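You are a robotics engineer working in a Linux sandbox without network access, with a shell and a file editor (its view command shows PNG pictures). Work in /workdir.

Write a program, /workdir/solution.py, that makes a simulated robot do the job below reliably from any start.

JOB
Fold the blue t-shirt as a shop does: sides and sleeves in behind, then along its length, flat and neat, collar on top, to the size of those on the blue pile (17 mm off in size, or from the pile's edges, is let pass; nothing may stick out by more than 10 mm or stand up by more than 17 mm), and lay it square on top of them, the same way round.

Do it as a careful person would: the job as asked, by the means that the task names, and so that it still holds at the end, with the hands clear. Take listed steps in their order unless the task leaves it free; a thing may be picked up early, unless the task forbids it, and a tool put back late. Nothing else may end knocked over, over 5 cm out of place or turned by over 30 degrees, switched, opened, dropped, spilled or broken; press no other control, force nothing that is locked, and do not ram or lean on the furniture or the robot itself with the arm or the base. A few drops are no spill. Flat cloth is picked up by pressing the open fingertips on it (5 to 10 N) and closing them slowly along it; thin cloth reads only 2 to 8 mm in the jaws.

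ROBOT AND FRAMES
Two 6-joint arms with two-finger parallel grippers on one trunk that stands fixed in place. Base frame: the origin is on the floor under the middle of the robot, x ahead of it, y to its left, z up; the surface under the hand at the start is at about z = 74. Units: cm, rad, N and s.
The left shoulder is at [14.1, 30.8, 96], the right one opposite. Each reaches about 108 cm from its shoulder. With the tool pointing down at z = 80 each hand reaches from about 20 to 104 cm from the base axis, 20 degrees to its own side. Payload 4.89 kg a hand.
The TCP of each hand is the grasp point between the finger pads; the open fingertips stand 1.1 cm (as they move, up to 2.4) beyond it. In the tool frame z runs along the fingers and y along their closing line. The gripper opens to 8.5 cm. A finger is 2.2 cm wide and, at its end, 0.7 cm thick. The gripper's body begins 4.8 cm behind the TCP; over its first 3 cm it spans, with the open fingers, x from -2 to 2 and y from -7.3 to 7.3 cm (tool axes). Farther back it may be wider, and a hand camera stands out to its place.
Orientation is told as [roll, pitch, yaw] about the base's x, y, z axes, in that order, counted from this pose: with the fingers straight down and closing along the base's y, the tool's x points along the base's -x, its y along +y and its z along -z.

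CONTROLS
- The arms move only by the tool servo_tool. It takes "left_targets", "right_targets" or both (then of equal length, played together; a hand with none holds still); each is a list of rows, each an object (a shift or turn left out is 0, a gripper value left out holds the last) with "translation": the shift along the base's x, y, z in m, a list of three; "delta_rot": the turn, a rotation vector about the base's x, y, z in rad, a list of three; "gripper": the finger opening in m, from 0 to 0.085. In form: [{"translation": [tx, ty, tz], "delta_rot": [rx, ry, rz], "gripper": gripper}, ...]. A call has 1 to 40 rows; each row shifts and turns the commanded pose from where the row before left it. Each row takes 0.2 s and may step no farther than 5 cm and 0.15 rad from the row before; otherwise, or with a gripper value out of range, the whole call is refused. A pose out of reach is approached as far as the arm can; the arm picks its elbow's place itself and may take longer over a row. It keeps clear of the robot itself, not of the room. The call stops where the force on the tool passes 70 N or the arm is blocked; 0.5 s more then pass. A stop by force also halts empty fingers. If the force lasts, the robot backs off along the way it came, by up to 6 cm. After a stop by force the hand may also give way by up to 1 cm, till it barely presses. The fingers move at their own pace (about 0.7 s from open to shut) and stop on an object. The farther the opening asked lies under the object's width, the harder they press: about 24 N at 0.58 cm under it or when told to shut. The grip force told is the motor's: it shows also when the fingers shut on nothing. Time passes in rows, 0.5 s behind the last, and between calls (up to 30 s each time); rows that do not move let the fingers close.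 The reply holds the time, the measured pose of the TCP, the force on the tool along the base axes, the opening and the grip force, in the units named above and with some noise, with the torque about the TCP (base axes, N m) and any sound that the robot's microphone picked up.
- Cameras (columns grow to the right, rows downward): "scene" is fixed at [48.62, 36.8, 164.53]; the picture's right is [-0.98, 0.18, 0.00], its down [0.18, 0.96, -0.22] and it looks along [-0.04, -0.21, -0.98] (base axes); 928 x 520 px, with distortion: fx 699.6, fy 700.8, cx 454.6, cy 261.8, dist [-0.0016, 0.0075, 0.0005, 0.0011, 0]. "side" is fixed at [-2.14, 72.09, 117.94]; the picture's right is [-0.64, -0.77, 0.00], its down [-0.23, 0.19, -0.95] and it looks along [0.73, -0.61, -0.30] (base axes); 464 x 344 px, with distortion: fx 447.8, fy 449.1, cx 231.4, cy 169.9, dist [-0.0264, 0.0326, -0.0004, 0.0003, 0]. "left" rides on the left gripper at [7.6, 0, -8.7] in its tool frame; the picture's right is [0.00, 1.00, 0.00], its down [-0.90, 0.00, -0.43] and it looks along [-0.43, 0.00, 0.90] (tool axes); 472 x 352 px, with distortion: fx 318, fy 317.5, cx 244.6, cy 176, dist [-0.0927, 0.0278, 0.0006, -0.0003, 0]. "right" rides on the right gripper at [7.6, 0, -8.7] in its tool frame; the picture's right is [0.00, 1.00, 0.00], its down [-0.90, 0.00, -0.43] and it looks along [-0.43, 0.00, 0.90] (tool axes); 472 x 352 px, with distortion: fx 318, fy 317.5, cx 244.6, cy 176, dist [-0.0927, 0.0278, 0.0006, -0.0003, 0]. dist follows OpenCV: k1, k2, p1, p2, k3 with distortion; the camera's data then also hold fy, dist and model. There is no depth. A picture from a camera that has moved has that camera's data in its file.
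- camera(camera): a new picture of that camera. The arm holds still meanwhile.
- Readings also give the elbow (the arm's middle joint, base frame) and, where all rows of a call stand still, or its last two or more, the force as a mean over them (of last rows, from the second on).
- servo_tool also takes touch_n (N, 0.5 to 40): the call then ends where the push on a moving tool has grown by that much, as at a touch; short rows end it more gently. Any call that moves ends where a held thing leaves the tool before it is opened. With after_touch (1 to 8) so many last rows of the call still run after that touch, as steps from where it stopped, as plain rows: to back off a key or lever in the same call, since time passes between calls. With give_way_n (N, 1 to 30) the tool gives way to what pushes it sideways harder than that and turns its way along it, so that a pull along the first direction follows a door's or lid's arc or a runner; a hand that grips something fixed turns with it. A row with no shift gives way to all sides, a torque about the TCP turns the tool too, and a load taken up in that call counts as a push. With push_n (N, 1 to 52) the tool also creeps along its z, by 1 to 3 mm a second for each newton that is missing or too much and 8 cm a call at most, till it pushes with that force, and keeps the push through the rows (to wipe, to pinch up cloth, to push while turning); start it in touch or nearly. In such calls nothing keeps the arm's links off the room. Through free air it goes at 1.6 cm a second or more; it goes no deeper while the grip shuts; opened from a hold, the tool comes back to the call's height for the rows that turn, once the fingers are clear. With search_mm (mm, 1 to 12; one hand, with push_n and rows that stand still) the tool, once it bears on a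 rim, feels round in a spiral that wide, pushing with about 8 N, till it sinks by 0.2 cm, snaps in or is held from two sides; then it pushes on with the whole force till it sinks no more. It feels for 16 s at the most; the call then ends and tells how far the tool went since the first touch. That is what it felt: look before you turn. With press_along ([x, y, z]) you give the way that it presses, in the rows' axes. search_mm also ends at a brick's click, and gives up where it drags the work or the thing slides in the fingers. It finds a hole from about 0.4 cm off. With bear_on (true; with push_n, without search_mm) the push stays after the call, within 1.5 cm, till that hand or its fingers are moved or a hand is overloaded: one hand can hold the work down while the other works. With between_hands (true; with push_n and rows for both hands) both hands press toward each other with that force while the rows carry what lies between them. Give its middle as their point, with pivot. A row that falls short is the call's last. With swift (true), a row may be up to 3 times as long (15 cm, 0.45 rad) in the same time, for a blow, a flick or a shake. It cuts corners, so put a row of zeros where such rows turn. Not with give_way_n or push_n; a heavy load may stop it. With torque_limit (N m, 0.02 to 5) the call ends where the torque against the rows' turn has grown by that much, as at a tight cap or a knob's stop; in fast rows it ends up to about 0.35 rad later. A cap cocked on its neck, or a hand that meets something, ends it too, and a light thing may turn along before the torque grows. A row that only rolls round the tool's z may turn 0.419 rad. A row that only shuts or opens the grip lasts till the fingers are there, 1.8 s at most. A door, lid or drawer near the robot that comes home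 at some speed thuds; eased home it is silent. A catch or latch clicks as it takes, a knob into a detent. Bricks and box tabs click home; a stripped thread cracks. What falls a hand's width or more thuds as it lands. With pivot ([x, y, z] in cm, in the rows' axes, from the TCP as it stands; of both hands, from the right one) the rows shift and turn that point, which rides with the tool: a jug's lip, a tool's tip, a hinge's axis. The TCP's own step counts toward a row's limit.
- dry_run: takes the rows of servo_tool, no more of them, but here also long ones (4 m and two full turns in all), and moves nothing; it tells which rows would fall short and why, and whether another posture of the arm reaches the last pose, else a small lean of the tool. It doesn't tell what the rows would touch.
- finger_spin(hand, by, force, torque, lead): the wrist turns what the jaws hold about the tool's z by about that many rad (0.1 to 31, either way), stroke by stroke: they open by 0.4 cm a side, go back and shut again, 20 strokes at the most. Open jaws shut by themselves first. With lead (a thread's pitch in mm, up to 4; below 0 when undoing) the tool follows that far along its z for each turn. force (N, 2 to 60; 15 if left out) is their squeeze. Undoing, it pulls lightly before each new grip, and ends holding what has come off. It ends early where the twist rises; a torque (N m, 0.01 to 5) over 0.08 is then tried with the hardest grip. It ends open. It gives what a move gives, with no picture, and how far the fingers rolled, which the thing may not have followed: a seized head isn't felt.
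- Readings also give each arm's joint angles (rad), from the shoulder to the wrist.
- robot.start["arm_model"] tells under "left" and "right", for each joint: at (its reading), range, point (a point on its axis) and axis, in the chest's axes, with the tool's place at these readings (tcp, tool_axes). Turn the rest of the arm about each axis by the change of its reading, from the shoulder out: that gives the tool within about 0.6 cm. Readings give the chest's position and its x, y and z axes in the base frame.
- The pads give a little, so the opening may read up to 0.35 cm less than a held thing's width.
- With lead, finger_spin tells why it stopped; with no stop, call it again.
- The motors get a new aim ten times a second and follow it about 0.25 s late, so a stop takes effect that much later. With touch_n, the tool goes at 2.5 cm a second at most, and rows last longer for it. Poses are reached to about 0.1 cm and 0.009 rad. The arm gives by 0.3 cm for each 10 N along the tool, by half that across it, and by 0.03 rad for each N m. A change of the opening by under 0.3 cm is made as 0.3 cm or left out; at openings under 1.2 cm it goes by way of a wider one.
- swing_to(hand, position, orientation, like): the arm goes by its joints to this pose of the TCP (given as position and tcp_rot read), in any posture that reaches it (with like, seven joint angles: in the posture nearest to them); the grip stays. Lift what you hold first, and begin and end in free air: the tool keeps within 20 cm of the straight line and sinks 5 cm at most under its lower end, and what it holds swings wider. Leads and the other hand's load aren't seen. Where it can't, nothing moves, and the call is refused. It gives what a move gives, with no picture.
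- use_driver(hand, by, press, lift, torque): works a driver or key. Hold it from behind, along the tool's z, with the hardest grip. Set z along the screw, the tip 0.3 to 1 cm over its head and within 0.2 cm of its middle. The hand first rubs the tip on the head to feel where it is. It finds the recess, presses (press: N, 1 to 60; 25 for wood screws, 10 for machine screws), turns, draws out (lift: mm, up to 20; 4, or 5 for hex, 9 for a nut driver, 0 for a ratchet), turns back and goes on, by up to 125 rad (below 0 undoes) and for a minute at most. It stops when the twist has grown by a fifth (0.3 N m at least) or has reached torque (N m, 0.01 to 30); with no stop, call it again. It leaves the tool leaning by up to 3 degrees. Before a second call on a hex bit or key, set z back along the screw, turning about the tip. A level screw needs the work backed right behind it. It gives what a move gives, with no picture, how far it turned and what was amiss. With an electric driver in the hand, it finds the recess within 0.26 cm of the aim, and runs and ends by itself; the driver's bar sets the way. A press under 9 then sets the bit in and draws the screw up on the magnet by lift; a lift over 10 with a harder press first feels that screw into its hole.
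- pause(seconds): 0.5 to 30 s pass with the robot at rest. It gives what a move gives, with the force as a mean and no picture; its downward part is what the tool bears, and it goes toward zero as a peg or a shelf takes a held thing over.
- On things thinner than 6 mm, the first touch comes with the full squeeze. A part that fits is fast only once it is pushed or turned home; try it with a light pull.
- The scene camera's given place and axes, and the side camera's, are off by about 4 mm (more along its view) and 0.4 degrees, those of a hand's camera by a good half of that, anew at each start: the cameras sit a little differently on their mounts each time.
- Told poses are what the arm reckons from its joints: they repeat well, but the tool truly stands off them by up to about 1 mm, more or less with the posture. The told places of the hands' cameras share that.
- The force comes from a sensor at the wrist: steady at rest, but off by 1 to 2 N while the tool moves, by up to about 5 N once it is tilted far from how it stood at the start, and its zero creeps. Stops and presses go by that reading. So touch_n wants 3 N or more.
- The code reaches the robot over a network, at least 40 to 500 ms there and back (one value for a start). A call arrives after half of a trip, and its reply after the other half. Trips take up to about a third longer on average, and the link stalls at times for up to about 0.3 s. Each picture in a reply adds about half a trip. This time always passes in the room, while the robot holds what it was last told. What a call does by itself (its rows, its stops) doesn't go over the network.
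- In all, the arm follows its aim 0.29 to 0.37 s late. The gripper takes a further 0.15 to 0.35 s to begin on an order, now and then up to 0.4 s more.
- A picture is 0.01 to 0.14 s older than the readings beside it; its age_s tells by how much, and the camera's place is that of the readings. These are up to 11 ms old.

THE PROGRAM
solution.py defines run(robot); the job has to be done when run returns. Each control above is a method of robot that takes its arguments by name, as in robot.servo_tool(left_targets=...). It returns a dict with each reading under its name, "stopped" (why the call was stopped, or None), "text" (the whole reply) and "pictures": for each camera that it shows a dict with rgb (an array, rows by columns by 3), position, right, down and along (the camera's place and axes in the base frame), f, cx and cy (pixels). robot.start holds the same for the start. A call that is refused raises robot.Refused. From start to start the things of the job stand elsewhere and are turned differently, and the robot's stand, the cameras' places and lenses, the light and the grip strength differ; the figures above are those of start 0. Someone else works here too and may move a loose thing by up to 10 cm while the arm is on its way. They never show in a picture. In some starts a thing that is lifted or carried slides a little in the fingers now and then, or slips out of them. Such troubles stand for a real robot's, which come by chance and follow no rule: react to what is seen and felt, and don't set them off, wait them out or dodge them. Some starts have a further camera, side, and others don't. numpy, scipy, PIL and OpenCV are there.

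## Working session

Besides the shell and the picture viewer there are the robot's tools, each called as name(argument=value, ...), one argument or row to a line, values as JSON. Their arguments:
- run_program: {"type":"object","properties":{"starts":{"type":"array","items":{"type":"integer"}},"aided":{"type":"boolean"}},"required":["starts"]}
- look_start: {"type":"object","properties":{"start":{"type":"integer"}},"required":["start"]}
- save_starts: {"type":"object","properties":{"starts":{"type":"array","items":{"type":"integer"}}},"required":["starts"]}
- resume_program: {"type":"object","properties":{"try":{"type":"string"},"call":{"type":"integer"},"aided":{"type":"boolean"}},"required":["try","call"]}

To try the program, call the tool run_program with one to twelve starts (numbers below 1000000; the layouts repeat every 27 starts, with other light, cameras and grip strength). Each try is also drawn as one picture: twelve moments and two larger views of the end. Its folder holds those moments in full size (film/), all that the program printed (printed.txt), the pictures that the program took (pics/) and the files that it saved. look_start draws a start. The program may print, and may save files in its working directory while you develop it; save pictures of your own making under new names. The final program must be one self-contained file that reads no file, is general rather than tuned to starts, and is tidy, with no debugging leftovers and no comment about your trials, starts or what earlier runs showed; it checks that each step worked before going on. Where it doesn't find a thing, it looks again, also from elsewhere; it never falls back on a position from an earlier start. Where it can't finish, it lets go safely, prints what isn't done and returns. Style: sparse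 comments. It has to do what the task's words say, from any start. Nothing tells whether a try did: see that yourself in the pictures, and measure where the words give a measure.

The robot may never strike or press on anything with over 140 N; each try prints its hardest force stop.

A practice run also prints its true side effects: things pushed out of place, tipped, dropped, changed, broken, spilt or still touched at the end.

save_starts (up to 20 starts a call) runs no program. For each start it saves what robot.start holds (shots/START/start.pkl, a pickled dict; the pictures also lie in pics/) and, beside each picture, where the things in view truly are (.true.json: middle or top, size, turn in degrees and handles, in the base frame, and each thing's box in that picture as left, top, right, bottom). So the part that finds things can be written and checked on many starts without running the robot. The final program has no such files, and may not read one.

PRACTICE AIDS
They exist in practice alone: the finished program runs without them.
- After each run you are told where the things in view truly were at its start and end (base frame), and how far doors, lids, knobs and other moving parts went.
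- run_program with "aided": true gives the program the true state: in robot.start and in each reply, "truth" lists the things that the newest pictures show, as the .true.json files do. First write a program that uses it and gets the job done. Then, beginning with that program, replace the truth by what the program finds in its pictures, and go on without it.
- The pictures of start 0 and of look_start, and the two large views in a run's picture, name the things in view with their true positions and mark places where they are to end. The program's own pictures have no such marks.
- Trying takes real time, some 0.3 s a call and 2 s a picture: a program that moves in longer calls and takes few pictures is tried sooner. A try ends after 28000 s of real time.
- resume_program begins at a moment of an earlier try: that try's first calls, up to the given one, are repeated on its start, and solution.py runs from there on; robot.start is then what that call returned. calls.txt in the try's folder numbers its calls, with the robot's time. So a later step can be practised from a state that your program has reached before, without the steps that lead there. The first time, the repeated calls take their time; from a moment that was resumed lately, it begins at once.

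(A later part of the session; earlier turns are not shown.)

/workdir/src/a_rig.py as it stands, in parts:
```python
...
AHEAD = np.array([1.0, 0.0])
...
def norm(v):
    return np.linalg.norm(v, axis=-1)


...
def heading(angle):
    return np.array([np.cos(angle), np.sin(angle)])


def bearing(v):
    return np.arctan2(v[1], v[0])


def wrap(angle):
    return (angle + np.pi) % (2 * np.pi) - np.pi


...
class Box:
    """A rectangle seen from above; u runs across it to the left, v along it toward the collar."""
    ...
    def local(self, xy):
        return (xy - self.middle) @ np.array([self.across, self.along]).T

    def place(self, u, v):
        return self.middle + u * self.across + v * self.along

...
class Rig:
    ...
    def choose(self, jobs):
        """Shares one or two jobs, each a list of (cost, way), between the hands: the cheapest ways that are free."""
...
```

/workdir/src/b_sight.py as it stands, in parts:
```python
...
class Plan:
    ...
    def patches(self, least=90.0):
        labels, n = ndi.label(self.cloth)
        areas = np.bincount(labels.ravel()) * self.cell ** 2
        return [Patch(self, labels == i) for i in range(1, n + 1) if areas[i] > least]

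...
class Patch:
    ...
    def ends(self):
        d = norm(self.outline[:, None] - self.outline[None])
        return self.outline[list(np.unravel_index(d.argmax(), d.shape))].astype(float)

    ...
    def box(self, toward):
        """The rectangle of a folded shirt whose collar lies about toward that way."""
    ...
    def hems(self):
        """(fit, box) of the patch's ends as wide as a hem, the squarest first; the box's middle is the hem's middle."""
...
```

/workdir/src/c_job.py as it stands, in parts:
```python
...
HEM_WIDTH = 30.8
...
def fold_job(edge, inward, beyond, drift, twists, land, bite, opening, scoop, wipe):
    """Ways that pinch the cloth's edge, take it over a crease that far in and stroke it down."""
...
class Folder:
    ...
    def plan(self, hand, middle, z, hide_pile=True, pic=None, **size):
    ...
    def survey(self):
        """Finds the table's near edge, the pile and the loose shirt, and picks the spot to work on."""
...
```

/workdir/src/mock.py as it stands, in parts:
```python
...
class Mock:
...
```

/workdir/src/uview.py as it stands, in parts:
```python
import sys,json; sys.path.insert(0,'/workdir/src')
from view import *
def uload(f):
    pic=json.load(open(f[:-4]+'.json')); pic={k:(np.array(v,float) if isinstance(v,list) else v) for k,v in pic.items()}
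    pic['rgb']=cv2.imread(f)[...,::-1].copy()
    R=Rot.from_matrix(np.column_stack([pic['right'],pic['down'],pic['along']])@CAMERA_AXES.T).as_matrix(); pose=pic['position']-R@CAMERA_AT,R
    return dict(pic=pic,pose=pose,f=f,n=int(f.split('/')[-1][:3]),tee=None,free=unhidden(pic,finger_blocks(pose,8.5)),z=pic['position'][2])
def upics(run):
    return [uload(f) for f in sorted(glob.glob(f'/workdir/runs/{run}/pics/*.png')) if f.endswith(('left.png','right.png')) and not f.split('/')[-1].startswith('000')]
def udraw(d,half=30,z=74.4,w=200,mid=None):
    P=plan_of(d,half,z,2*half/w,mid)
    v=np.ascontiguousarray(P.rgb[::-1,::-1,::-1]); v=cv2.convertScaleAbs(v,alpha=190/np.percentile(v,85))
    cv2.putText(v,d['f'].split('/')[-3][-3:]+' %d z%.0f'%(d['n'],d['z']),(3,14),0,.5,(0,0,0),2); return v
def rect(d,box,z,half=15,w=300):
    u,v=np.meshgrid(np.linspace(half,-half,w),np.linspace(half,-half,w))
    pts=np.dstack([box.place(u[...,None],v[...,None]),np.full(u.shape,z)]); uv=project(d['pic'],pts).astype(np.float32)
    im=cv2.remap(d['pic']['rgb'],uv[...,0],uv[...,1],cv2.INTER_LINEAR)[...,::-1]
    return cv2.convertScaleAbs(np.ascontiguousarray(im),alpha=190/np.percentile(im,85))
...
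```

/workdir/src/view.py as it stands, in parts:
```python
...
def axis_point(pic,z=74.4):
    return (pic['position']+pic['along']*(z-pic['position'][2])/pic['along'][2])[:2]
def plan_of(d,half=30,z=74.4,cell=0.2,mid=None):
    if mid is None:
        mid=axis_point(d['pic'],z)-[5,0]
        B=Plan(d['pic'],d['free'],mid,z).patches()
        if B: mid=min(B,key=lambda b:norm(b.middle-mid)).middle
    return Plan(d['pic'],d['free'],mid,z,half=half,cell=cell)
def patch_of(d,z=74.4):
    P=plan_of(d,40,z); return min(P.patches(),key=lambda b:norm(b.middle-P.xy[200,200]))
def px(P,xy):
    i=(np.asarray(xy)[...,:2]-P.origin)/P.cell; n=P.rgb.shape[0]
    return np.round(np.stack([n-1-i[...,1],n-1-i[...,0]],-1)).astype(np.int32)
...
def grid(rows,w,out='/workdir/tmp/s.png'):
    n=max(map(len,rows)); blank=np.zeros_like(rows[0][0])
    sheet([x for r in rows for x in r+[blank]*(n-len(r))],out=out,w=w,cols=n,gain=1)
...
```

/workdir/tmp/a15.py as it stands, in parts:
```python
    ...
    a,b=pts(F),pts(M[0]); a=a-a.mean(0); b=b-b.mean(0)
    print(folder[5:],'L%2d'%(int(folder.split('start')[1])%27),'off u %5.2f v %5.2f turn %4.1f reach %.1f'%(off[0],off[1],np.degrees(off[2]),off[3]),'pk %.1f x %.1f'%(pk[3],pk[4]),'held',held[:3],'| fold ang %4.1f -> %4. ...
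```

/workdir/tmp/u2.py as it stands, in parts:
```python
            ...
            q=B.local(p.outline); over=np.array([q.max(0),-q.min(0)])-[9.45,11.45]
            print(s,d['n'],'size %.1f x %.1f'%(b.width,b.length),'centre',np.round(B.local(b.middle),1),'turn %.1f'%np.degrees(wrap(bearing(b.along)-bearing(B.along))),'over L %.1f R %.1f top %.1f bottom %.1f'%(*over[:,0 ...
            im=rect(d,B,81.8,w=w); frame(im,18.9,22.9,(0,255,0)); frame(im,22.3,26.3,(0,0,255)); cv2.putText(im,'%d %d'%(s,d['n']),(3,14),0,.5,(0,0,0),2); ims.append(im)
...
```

View /workdir/tmp/s1.png

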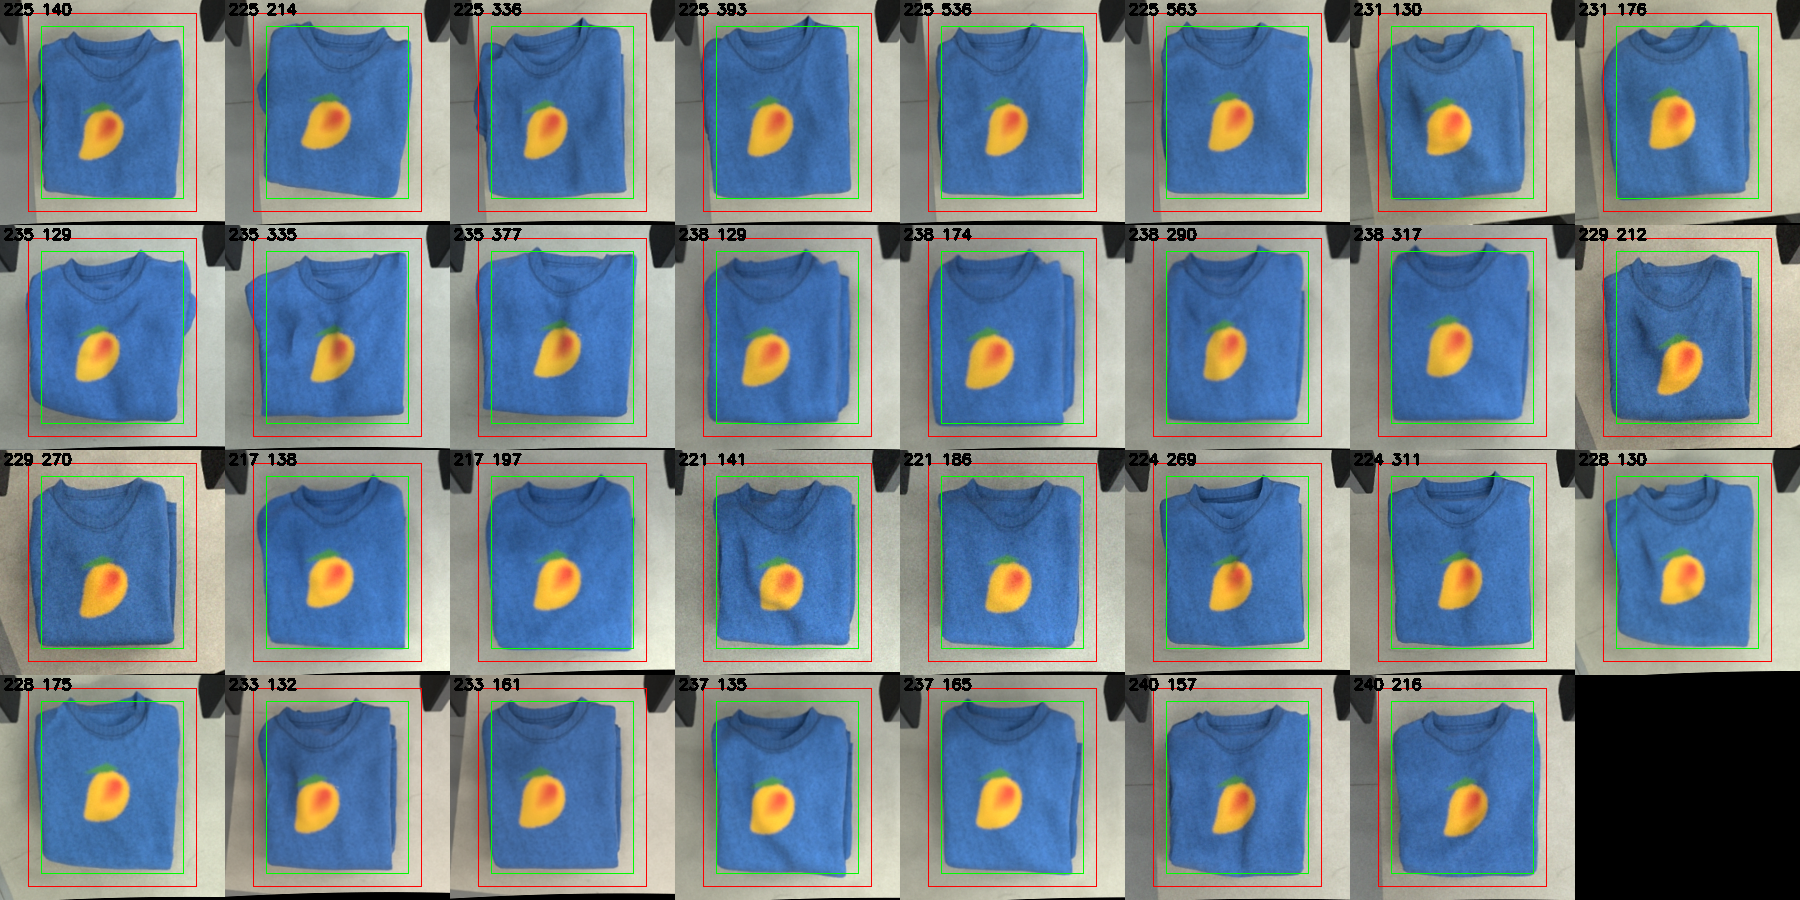

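View /workdir/tmp/s2.png

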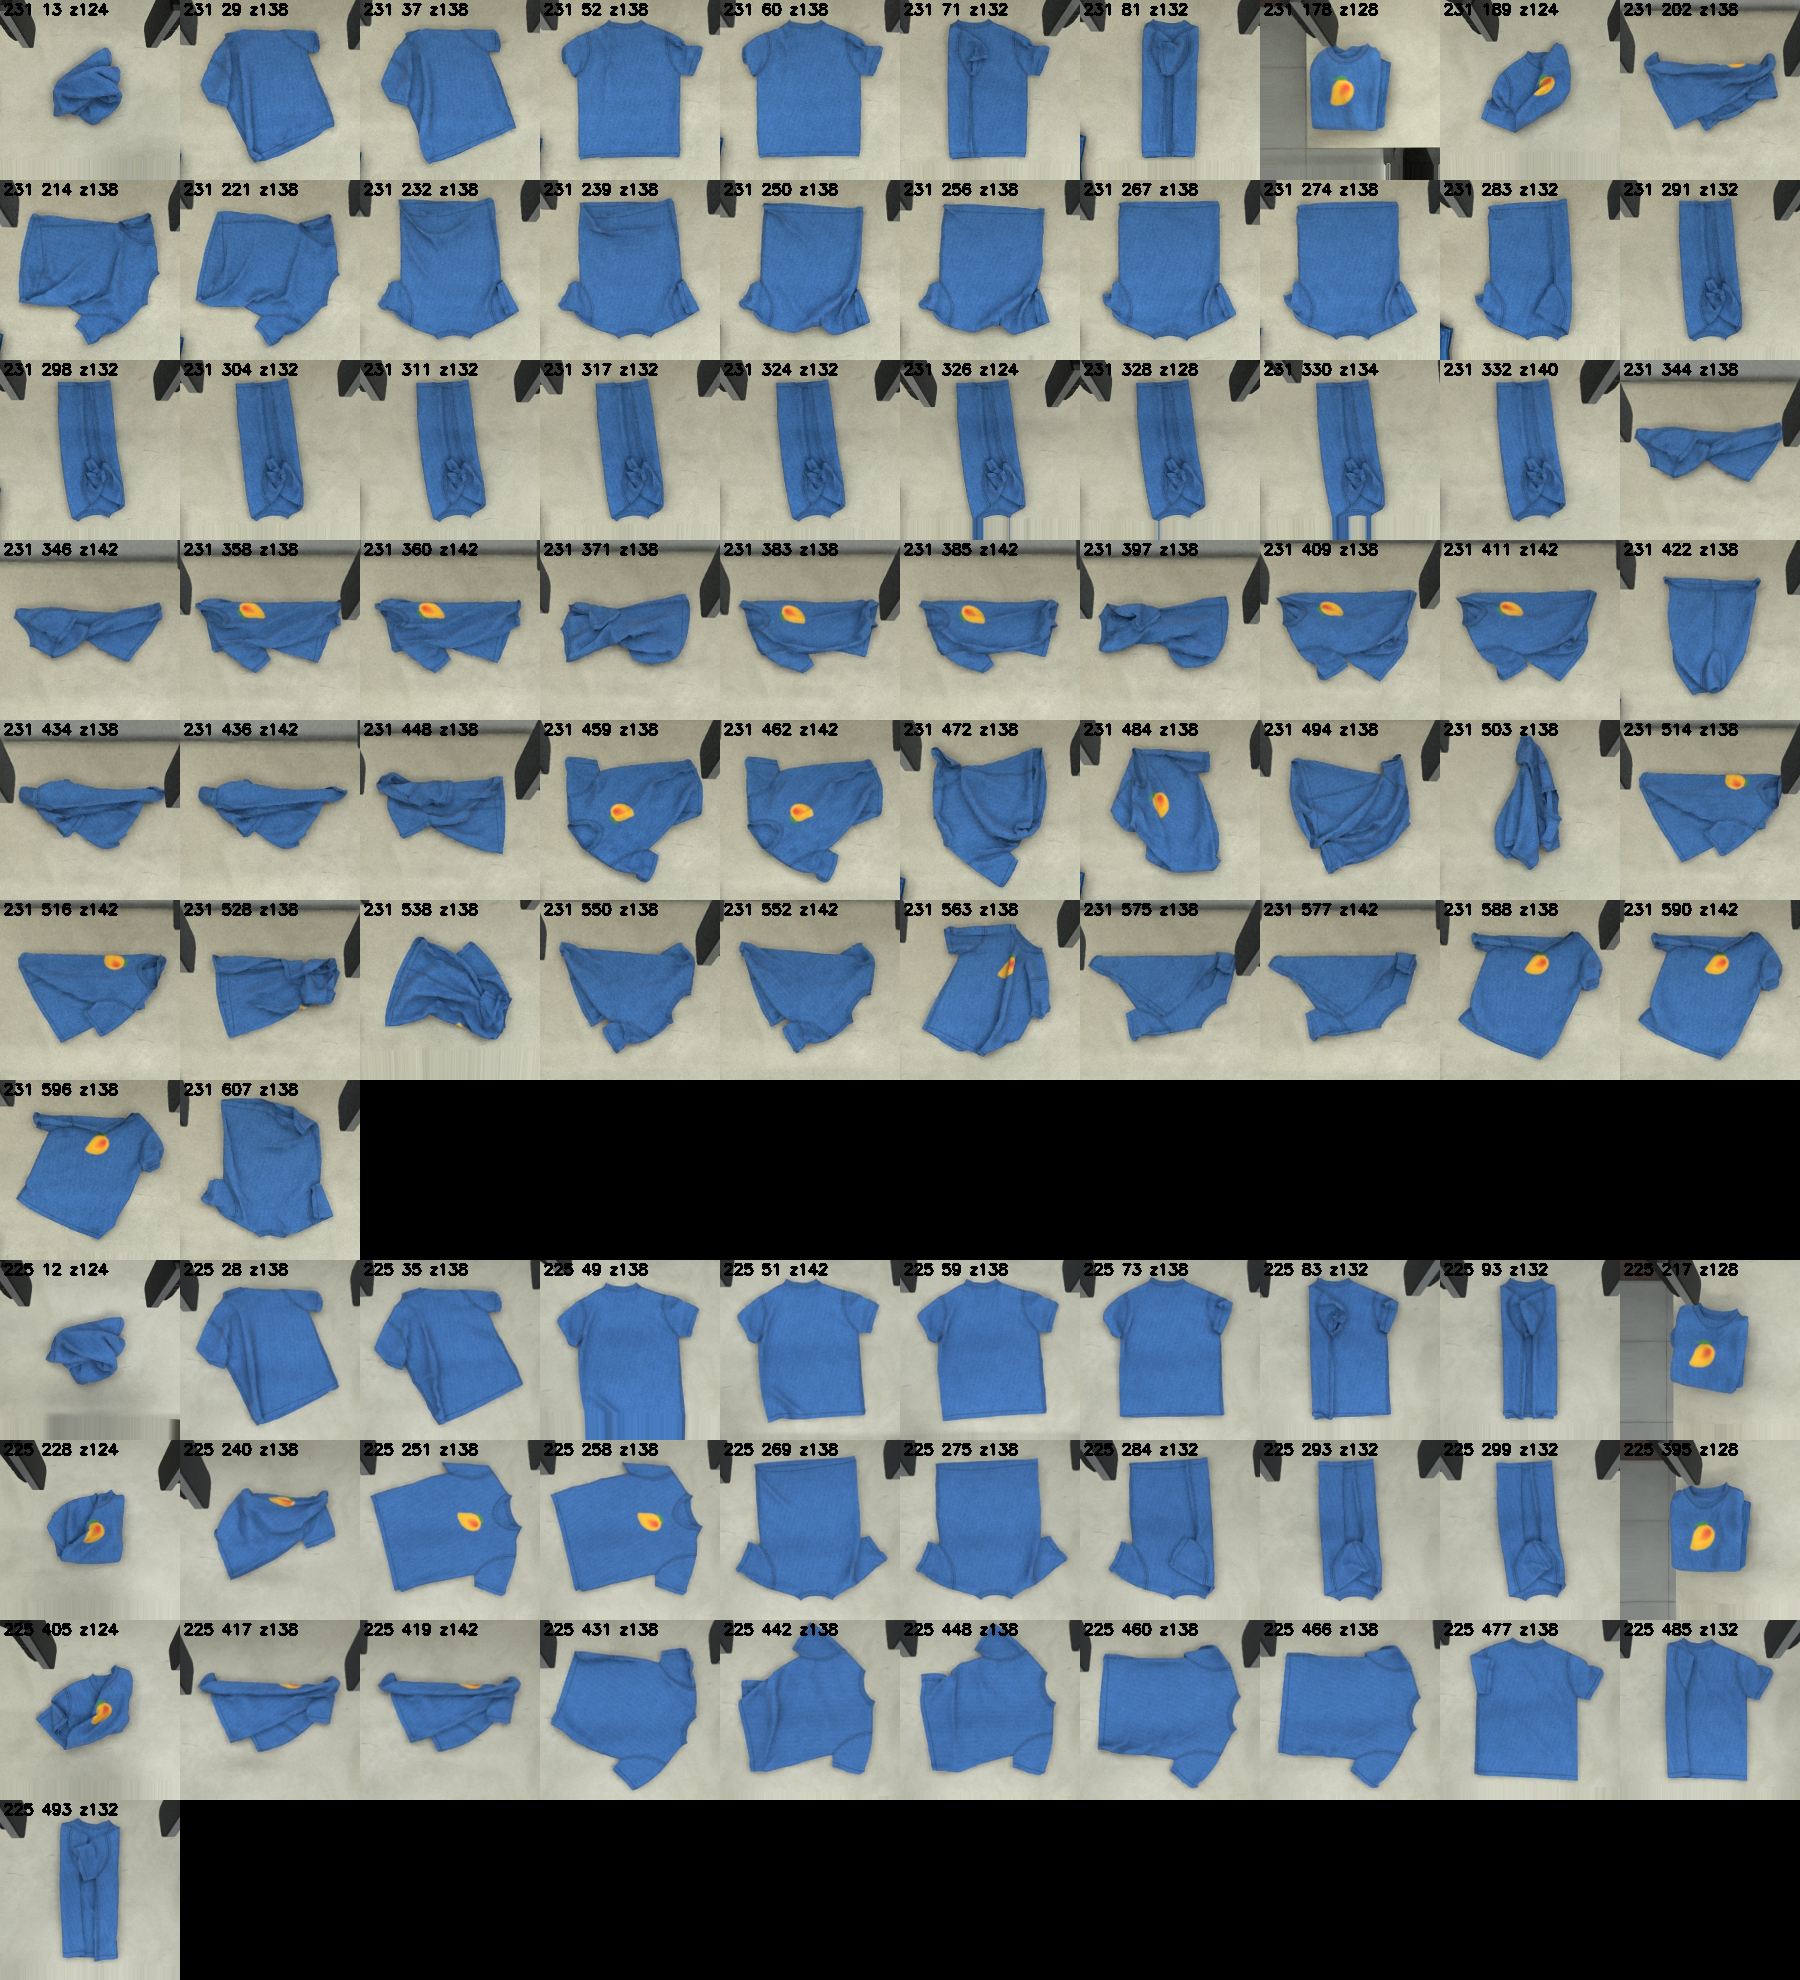

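```bash
cd /workdir; cat > tmp/u4.py <<'EOF'
import sys; sys.path.insert(0,'/workdir/src')
from uview import *
PILE={229:(71.7,32.9,-111,270),233:(58.0,36.3,-84,161),237:(64.2,38.0,-69,165),238:(65.0,59.9,-110,174),231:(42.2,21.7,-96,176)}
rows=[]
for s,(x,y,yaw,n) in PILE.items():
    D=[d for d in upics(f'027_start{s}') if n-12<d['n']<=n]; B=Box((x,y),heading(np.radians(yaw+90)))
    D.sort(key=lambda d:B.local(d['pic']['position'][:2])[0])
    row=[]
    for d in (D[0],D[-1]):
        for z in (79.3,81.0):
            im=rect(d,Box(B.place(-6,3),B.along),z,half=10,w=330); cv2.putText(im,'%d eye u %.0f z %.1f'%(s,B.local(d['pic']['position'][:2])[0],z),(3,14),0,.5,(0,0,0),2)
            cv2.line(im,(int(165+16.5*3.45),0),(int(165+16.5*3.45),330),(0,255,0),1); row.append(im)
    rows.append(row)
grid(rows,330,'/workdir/tmp/s1.png')
EOF
python3 tmp/u4.py
cat > tmp/m3.py <<'EOF'
import sys,os; sys.path.insert(0,'/workdir/src')
from mock import *
for n in map(int,sys.argv[1:]):
    m=Mock(n); f=S.Folder(m); f.survey()
    print('layout',n,'spot',f.spot,'edge',f.edge)
    t0=time.time()
    for dx in (-6,0,6,12):
        line=''
        for dy in (18,12,6,0,-6,-12):
            strip=S.Box(f.spot+[23+dx,dy],(-1,0.03),17.3,42.5); crease=42.9-21.25-22.3-1.8; jobs=[]
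            for side in (1,-1):
                u=side*(8.65-1.8); v=19
                outward=side*np.sign(strip.across[1])*np.array([0,.25,.5])
                jobs.append(S.fold_job(strip.place(u,v),-strip.along,v-crease,(0.35*side+1)*strip.across,twists=outward,land=2.2,bite=4.0,opening=5.2,scoop=.15,wipe=2.2))
            line+='#' if f.rig.choose(jobs) else '.'
        print('  dx',dx,line)
    print('  cpu each %.2f'%((time.time()-t0)/24))
EOF
(python3 tmp/m3.py 15 9 2 > tmp/mk1.txt & python3 tmp/m3.py 13 0 6 1 > tmp/mk2.txt; wait); cat tmp/mk1.txt tmp/mk2.txt
```

```text
layout 15 spot [ 44.35677258 -17.90369729] edge 23.6
  dx -6 .###..
  dx 0 ......
  dx 6 ......
  dx 12 ......
  cpu each 1.06
layout 9 spot [34.  0.] edge 18.400000000000002
  dx -6 ######
  dx 0 ......
  dx 6 ......
  dx 12 ......
  cpu each 1.06
layout 2 spot [56.5  0. ] edge 54.0
  dx -6 .####.
  dx 0 ......
  dx 6 ......
  dx 12 ......
  cpu each 0.70
layout 13 spot [50.9        -9.01317743] edge 48.400000000000006
  dx -6 #####.
  dx 0 ###...
  dx 6 ......
  dx 12 ......
  cpu each 1.00
layout 0 spot [38.2  0. ] edge 29.200000000000003
  dx -6 ######
  dx 0 ######
  dx 6 ######
  dx 12 ......
  cpu each 1.22
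layout 6 spot [42.6        -6.71853796] edge 33.6
  dx -6 ######
  dx 0 ######
  dx 6 .####.
  dx 12 ......
  cpu each 1.07
layout 1 spot [46.  0.] edge 38.4
  dx -6 ######
  dx 0 ######
  dx 6 ..##..
  dx 12 ......
  cpu each 0.70
```

View /workdir/tmp/s1.png

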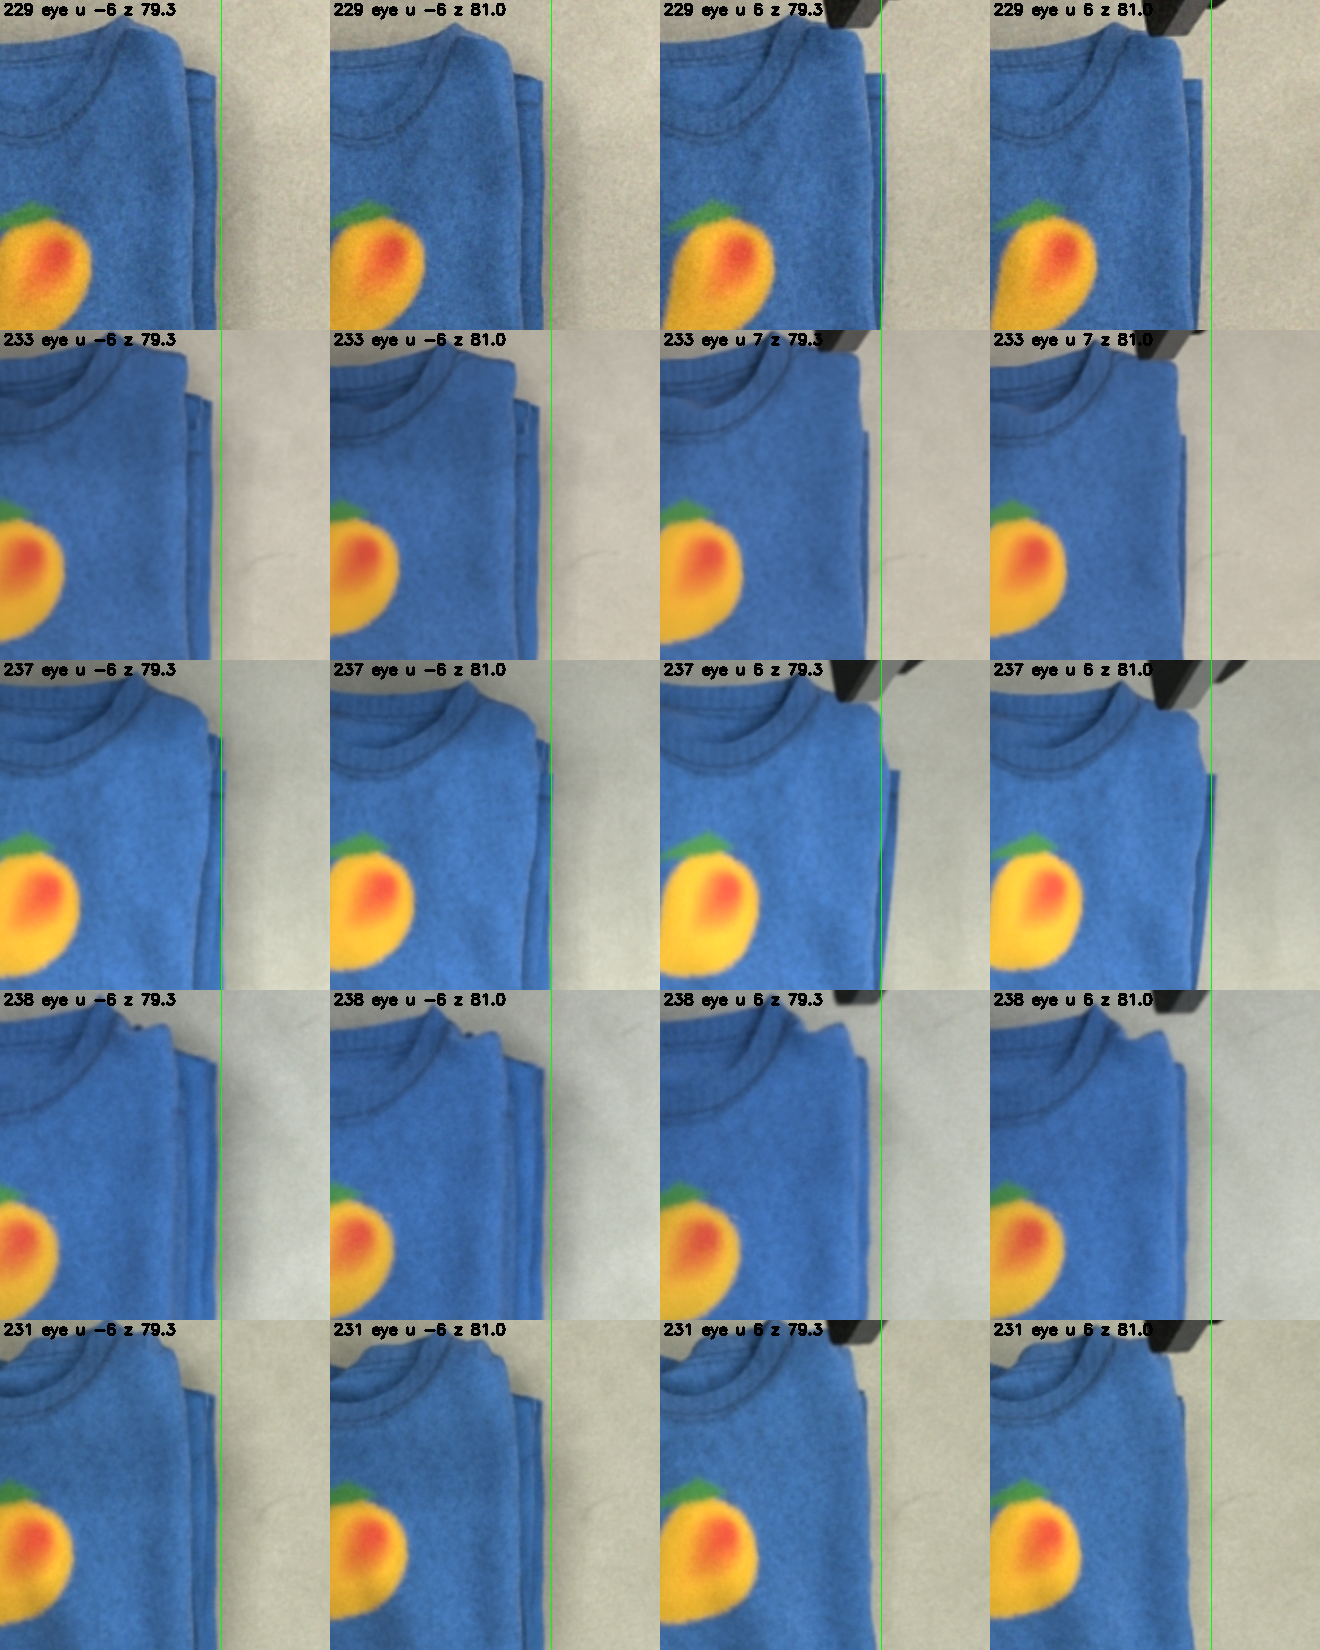

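```bash
cd /workdir; cat > tmp/u5.py <<'EOF'
import sys; sys.path.insert(0,'/workdir/src')
from uview import *
PILE={217:(73.0,68.3,-91),221:(70.0,69.5,-72),224:(49.3,78.3,-90),225:(47.9,84.3,-94),228:(58.5,65.8,-112),229:(71.7,32.9,-111),231:(42.2,21.7,-96),233:(58.0,36.3,-84),235:(52.7,60.4,-89),237:(64.2,38.0,-69),238:(65.0,59.9,-110),240:(66.3,74.0,-92)}
L=[(229,212),(238,129),(237,135),(233,132),(231,130),(225,336),(235,335),(221,141),(228,130),(217,138),(224,269),(238,290),(240,157),(225,536),(225,140),(235,129)]
ims=[]; w=225
for s,n in L:
    D=upics(f'027_start{s}'); x,y,yaw=PILE[s]; B=Box((x,y),heading(np.radians(yaw+90)))
    d=[d for d in D if d['n']<n and 113<d['z']<121 and norm(d['pic']['position'][:2]-B.middle)>15][-1]
    p=patch_of(d,75.4); p=min(p.plan.patches(),key=lambda q:norm(q.middle-B.place(-26,0))); b=p.box(p.middle-p.motif)
    print(s,n,d['n'],'pk %.1f x %.1f'%(b.width,b.length),'motif',np.round(b.local(p.motif),1),'off',np.round(B.local(b.middle),1),'turn %.1f'%np.degrees(wrap(bearing(b.along)-bearing(B.along))))
    im=rect(d,b,75.4,half=13,w=w); cv2.putText(im,'%d %d'%(s,d['n']),(3,14),0,.5,(0,0,0),2); ims.append(im)
    ims.append(rect([d for d in D if d['n']==n][0],B,81.8,half=13,w=w))
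grid([ims[i:i+8] for i in range(0,len(ims),8)],w,'/workdir/tmp/s1.png')
EOF
python3 tmp/u5.py
```

```text
229 212 204 pk 17.5 x 21.9 motif [-0.7 -3.9] off [-26.   -2.2] turn -4.2
238 129 119 pk 17.4 x 23.2 motif [ 0.7 -3. ] off [-25.7  -1.7] turn -2.8
237 135 126 pk 17.8 x 22.4 motif [ 0.3 -2.6] off [-26.8  -1.9] turn -3.3
233 132 122 pk 16.9 x 22.7 motif [ 1. -3.] off [-25.3  -1.9] turn -2.5
231 130 121 pk 17.9 x 23.2 motif [ 0.2 -2.5] off [-25.8  -1.6] turn -2.0
225 336 328 pk 18.1 x 23.7 motif [ 0.6 -3.2] off [-26.1  -1.7] turn -4.5
235 335 326 pk 19.0 x 21.7 motif [-0.7 -3.1] off [-26.6  -2. ] turn -2.3
221 141 132 pk 17.7 x 21.8 motif [-0.7 -3.2] off [-25.9  -1.7] turn -3.1
228 130 120 pk 17.5 x 22.9 motif [-0.5 -2.3] off [-26.2  -1.5] turn -1.7
217 138 128 pk 18.4 x 22.9 motif [ 0.3 -2.6] off [-26.9  -1.6] turn -1.8
224 269 260 pk 17.4 x 22.9 motif [-0.2 -3.6] off [-26.2  -1.5] turn -2.3
238 290 281 pk 16.6 x 22.8 motif [ 0.2 -2.2] off [-25.2  -2.1] turn -4.7
240 157 148 pk 17.8 x 23.0 motif [-0.1 -2.6] off [-26.1  -2.4] turn -1.9
225 536 528 pk 18.5 x 22.7 motif [-0.2 -2.8] off [-26.2  -1.8] turn -1.8
225 140 131 pk 18.0 x 22.4 motif [ 0.2 -3.1] off [-26.1  -1.8] turn -2.6
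235 129 120 pk 18.6 x 22.6 motif [ 0.7 -2.6] off [-26.9  -1.6] turn -2.3
```

View /workdir/tmp/s1.png

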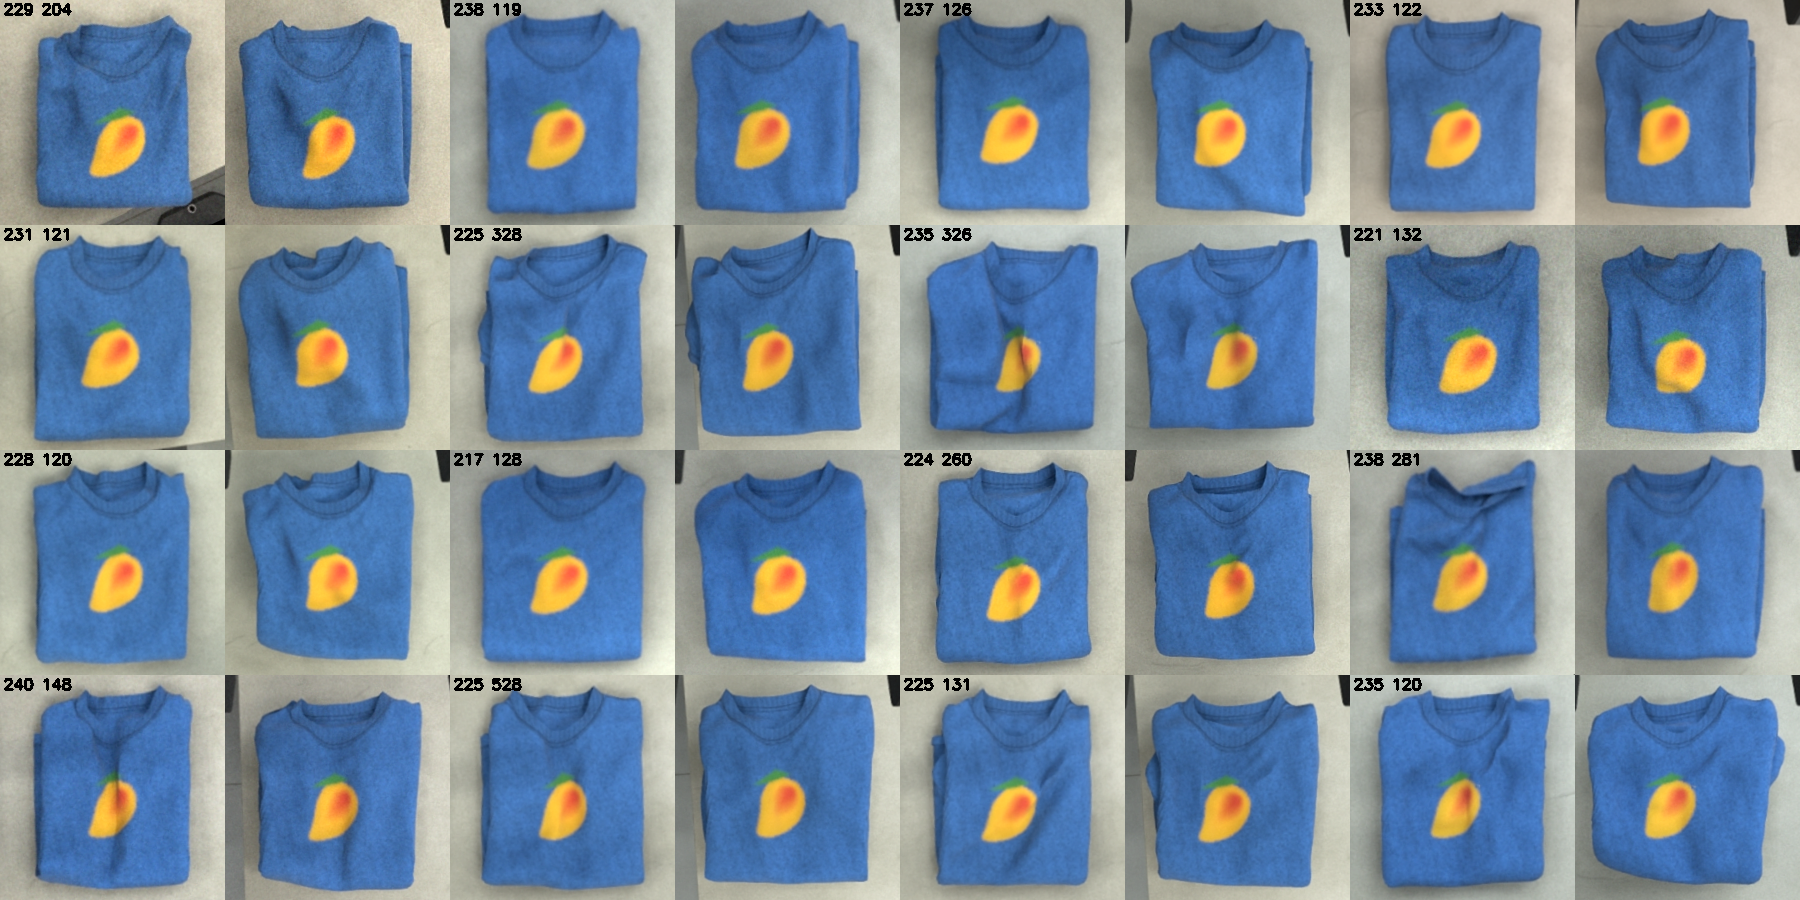

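```bash
cd /workdir; cat > tmp/u6.py <<'EOF'
import sys; sys.path.insert(0,'/workdir/src')
from uview import *
SHIRT_LENGTH=42.5; HEM_WIDTH=30.8
for s,n in ((240,148),(225,528),(225,131),(238,281),(237,126),(224,260),(235,326),(225,328),(229,204),(235,120)):
    d=uload(glob.glob(f'/workdir/runs/027_start{s}/pics/{n:03d}_*.png')[0]); P=plan_of(d,40,75.4)
    p=min(P.patches(),key=lambda q:norm(q.middle-axis_point(d['pic'],75.4))); b=p.box(p.middle-p.motif)
    print(s,n,'%.1f x %.1f'%(b.width,b.length),'beyond %.2f sq %.3f'%((abs(b.local(p.outline))-[b.width/2,b.length/2]).max(),p.squareness))
def loose(patch,trail,least):
    tips=patch.tips(); free=tips[tips@trail>(tips@trail).min()+6]
    for among,angles,l in ((free,(.8,-.8),least),(tips,(0,1.75),20)):
        c=[among[(among@heading(bearing(trail)+a)).argmax()] for a in angles]
        if norm(c[0]-c[1])>l: return c
    return patch.ends()
def mine(patch,trail):
    tips=patch.tips(); free=tips[tips@trail>(tips@trail).min()+6]
    for among,angles,l in ((free,(.8,-.8),20),(free,(.35,-.35),14),(tips,(0,1.75),20)):
        c=[among[(among@heading(bearing(trail)+a)).argmax()] for a in angles]
        if norm(c[0]-c[1])>l: return c
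    return patch.ends()
ims=[]
L=[(231,n) for n in (202,346,360,371,385,397,411,422,436,448,462,484,494,503,516,528,552,563,577)]+[(225,n) for n in (240,419,431,448)]
for s in (224,229,235,238):
    D=[d for d in upics(f'027_start{s}') if abs(d['z']-138)<1 and d['n']>95]; L+=[(s,d['n']) for d in D[:3]]
for s,n in L:
    d=uload(glob.glob(f'/workdir/runs/027_start{s}/pics/{n:03d}_*.png')[0]); p=patch_of(d); w=225
    P=plan_of(d,28,74.4,56/w); im=udraw(d,28,w=w)
    for c in loose(p,-AHEAD,20): cv2.circle(im,tuple(px(P,c).tolist()),7,(0,0,255),2)
    for c in mine(p,-AHEAD): cv2.circle(im,tuple(px(P,c).tolist()),3,(0,255,0),-1)
    h=p.hems() if p.area>.35*42.5**2 else []
    cv2.putText(im,'%.2f'%h[0][0] if h else '-',(3,220),0,.5,(0,0,0),2); ims.append(im)
grid([ims[i:i+8] for i in range(0,len(ims),8)],225,'/workdir/tmp/s1.png')
EOF
python3 tmp/u6.py
```

```text
240 148 17.8 x 23.0 beyond 0.23 sq 0.919
225 528 18.5 x 22.7 beyond 0.37 sq 0.932
225 131 18.0 x 22.4 beyond 0.15 sq 0.923
238 281 16.6 x 22.8 beyond 0.23 sq 0.883
237 126 17.8 x 22.4 beyond 0.02 sq 0.937
224 260 17.4 x 22.9 beyond 0.32 sq 0.923
235 326 19.0 x 21.7 beyond 0.28 sq 0.919
225 328 18.1 x 23.7 beyond 0.63 sq 0.869
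229 204 17.5 x 21.9 beyond 0.45 sq 0.918
235 120 18.6 x 22.6 beyond 0.56 sq 0.928
```

View /workdir/tmp/s1.png

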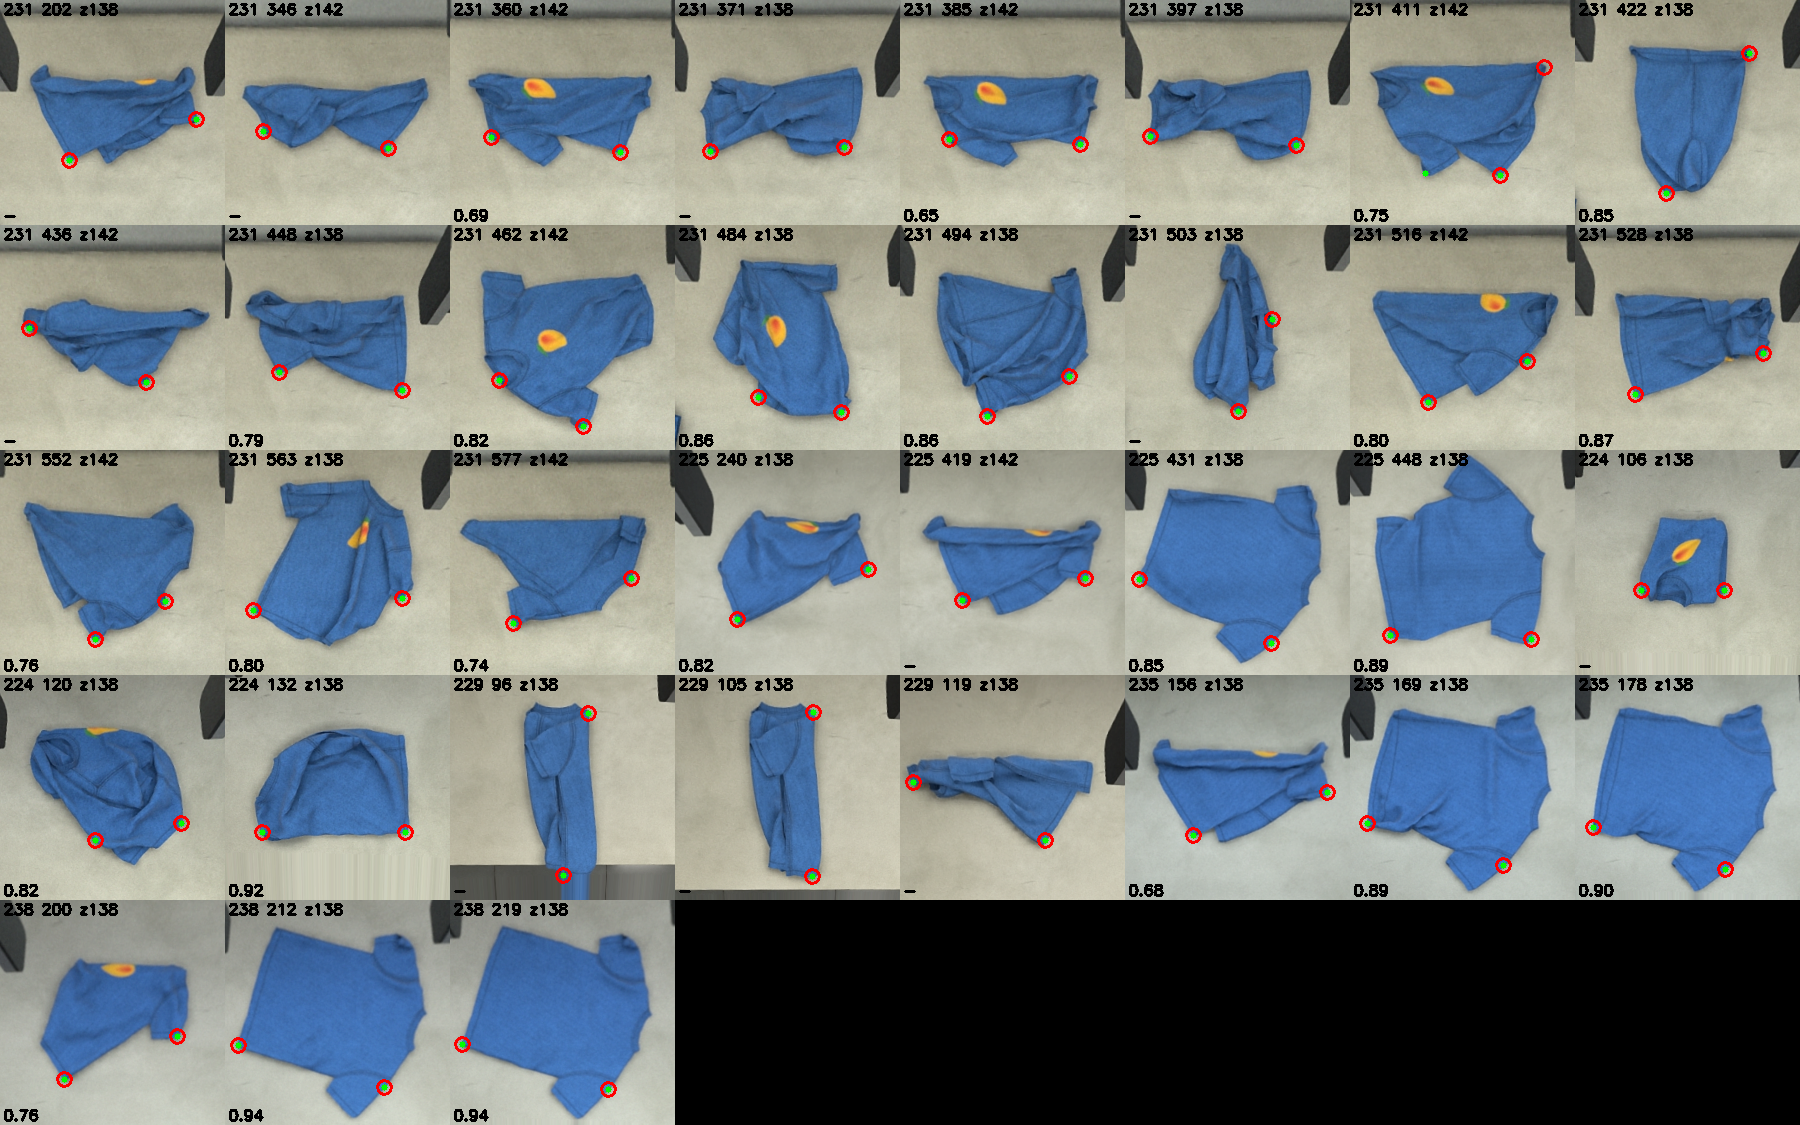

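```bash
cd /workdir; python3 - <<'EOF'
s=open('tmp/u6.py').read()
i=s.index('def mine('); j=s.index('ims=[]')
s=s[:i]+'''def mine(patch,trail):
    tips=patch.tips(); inside=patch.plan.xy[patch.mask]
    filled=np.array([(norm(inside-tip)<3.5).sum() for tip in tips])*patch.plan.cell**2/(np.pi*3.5**2)
    depth=tips@trail-(tips@trail).min()
    merit=np.minimum(depth,25)+0.2*depth-60*np.maximum(filled,0.27)
    pairs=np.where(norm(tips[:,None]-tips)>15,merit[:,None]+merit,-np.inf)
    return tips[list(np.unravel_index(pairs.argmax(),pairs.shape))]
'''+s[j:]
i=s.index('for s,n in ((240'); j=s.index('def loose(')
s=s[:i]+s[j:]
s=s.replace("for s,n in L:\n    d=uload","L=[x for x in L if x not in ((224,106),(229,96),(229,105),(238,219),(235,178))]+[(231,29),(225,28)]\nfor s,n in L:\n    d=uload")
open('tmp/u7.py','w').write(s)
EOF
python3 tmp/u7.py
```

```text
(no output)
```

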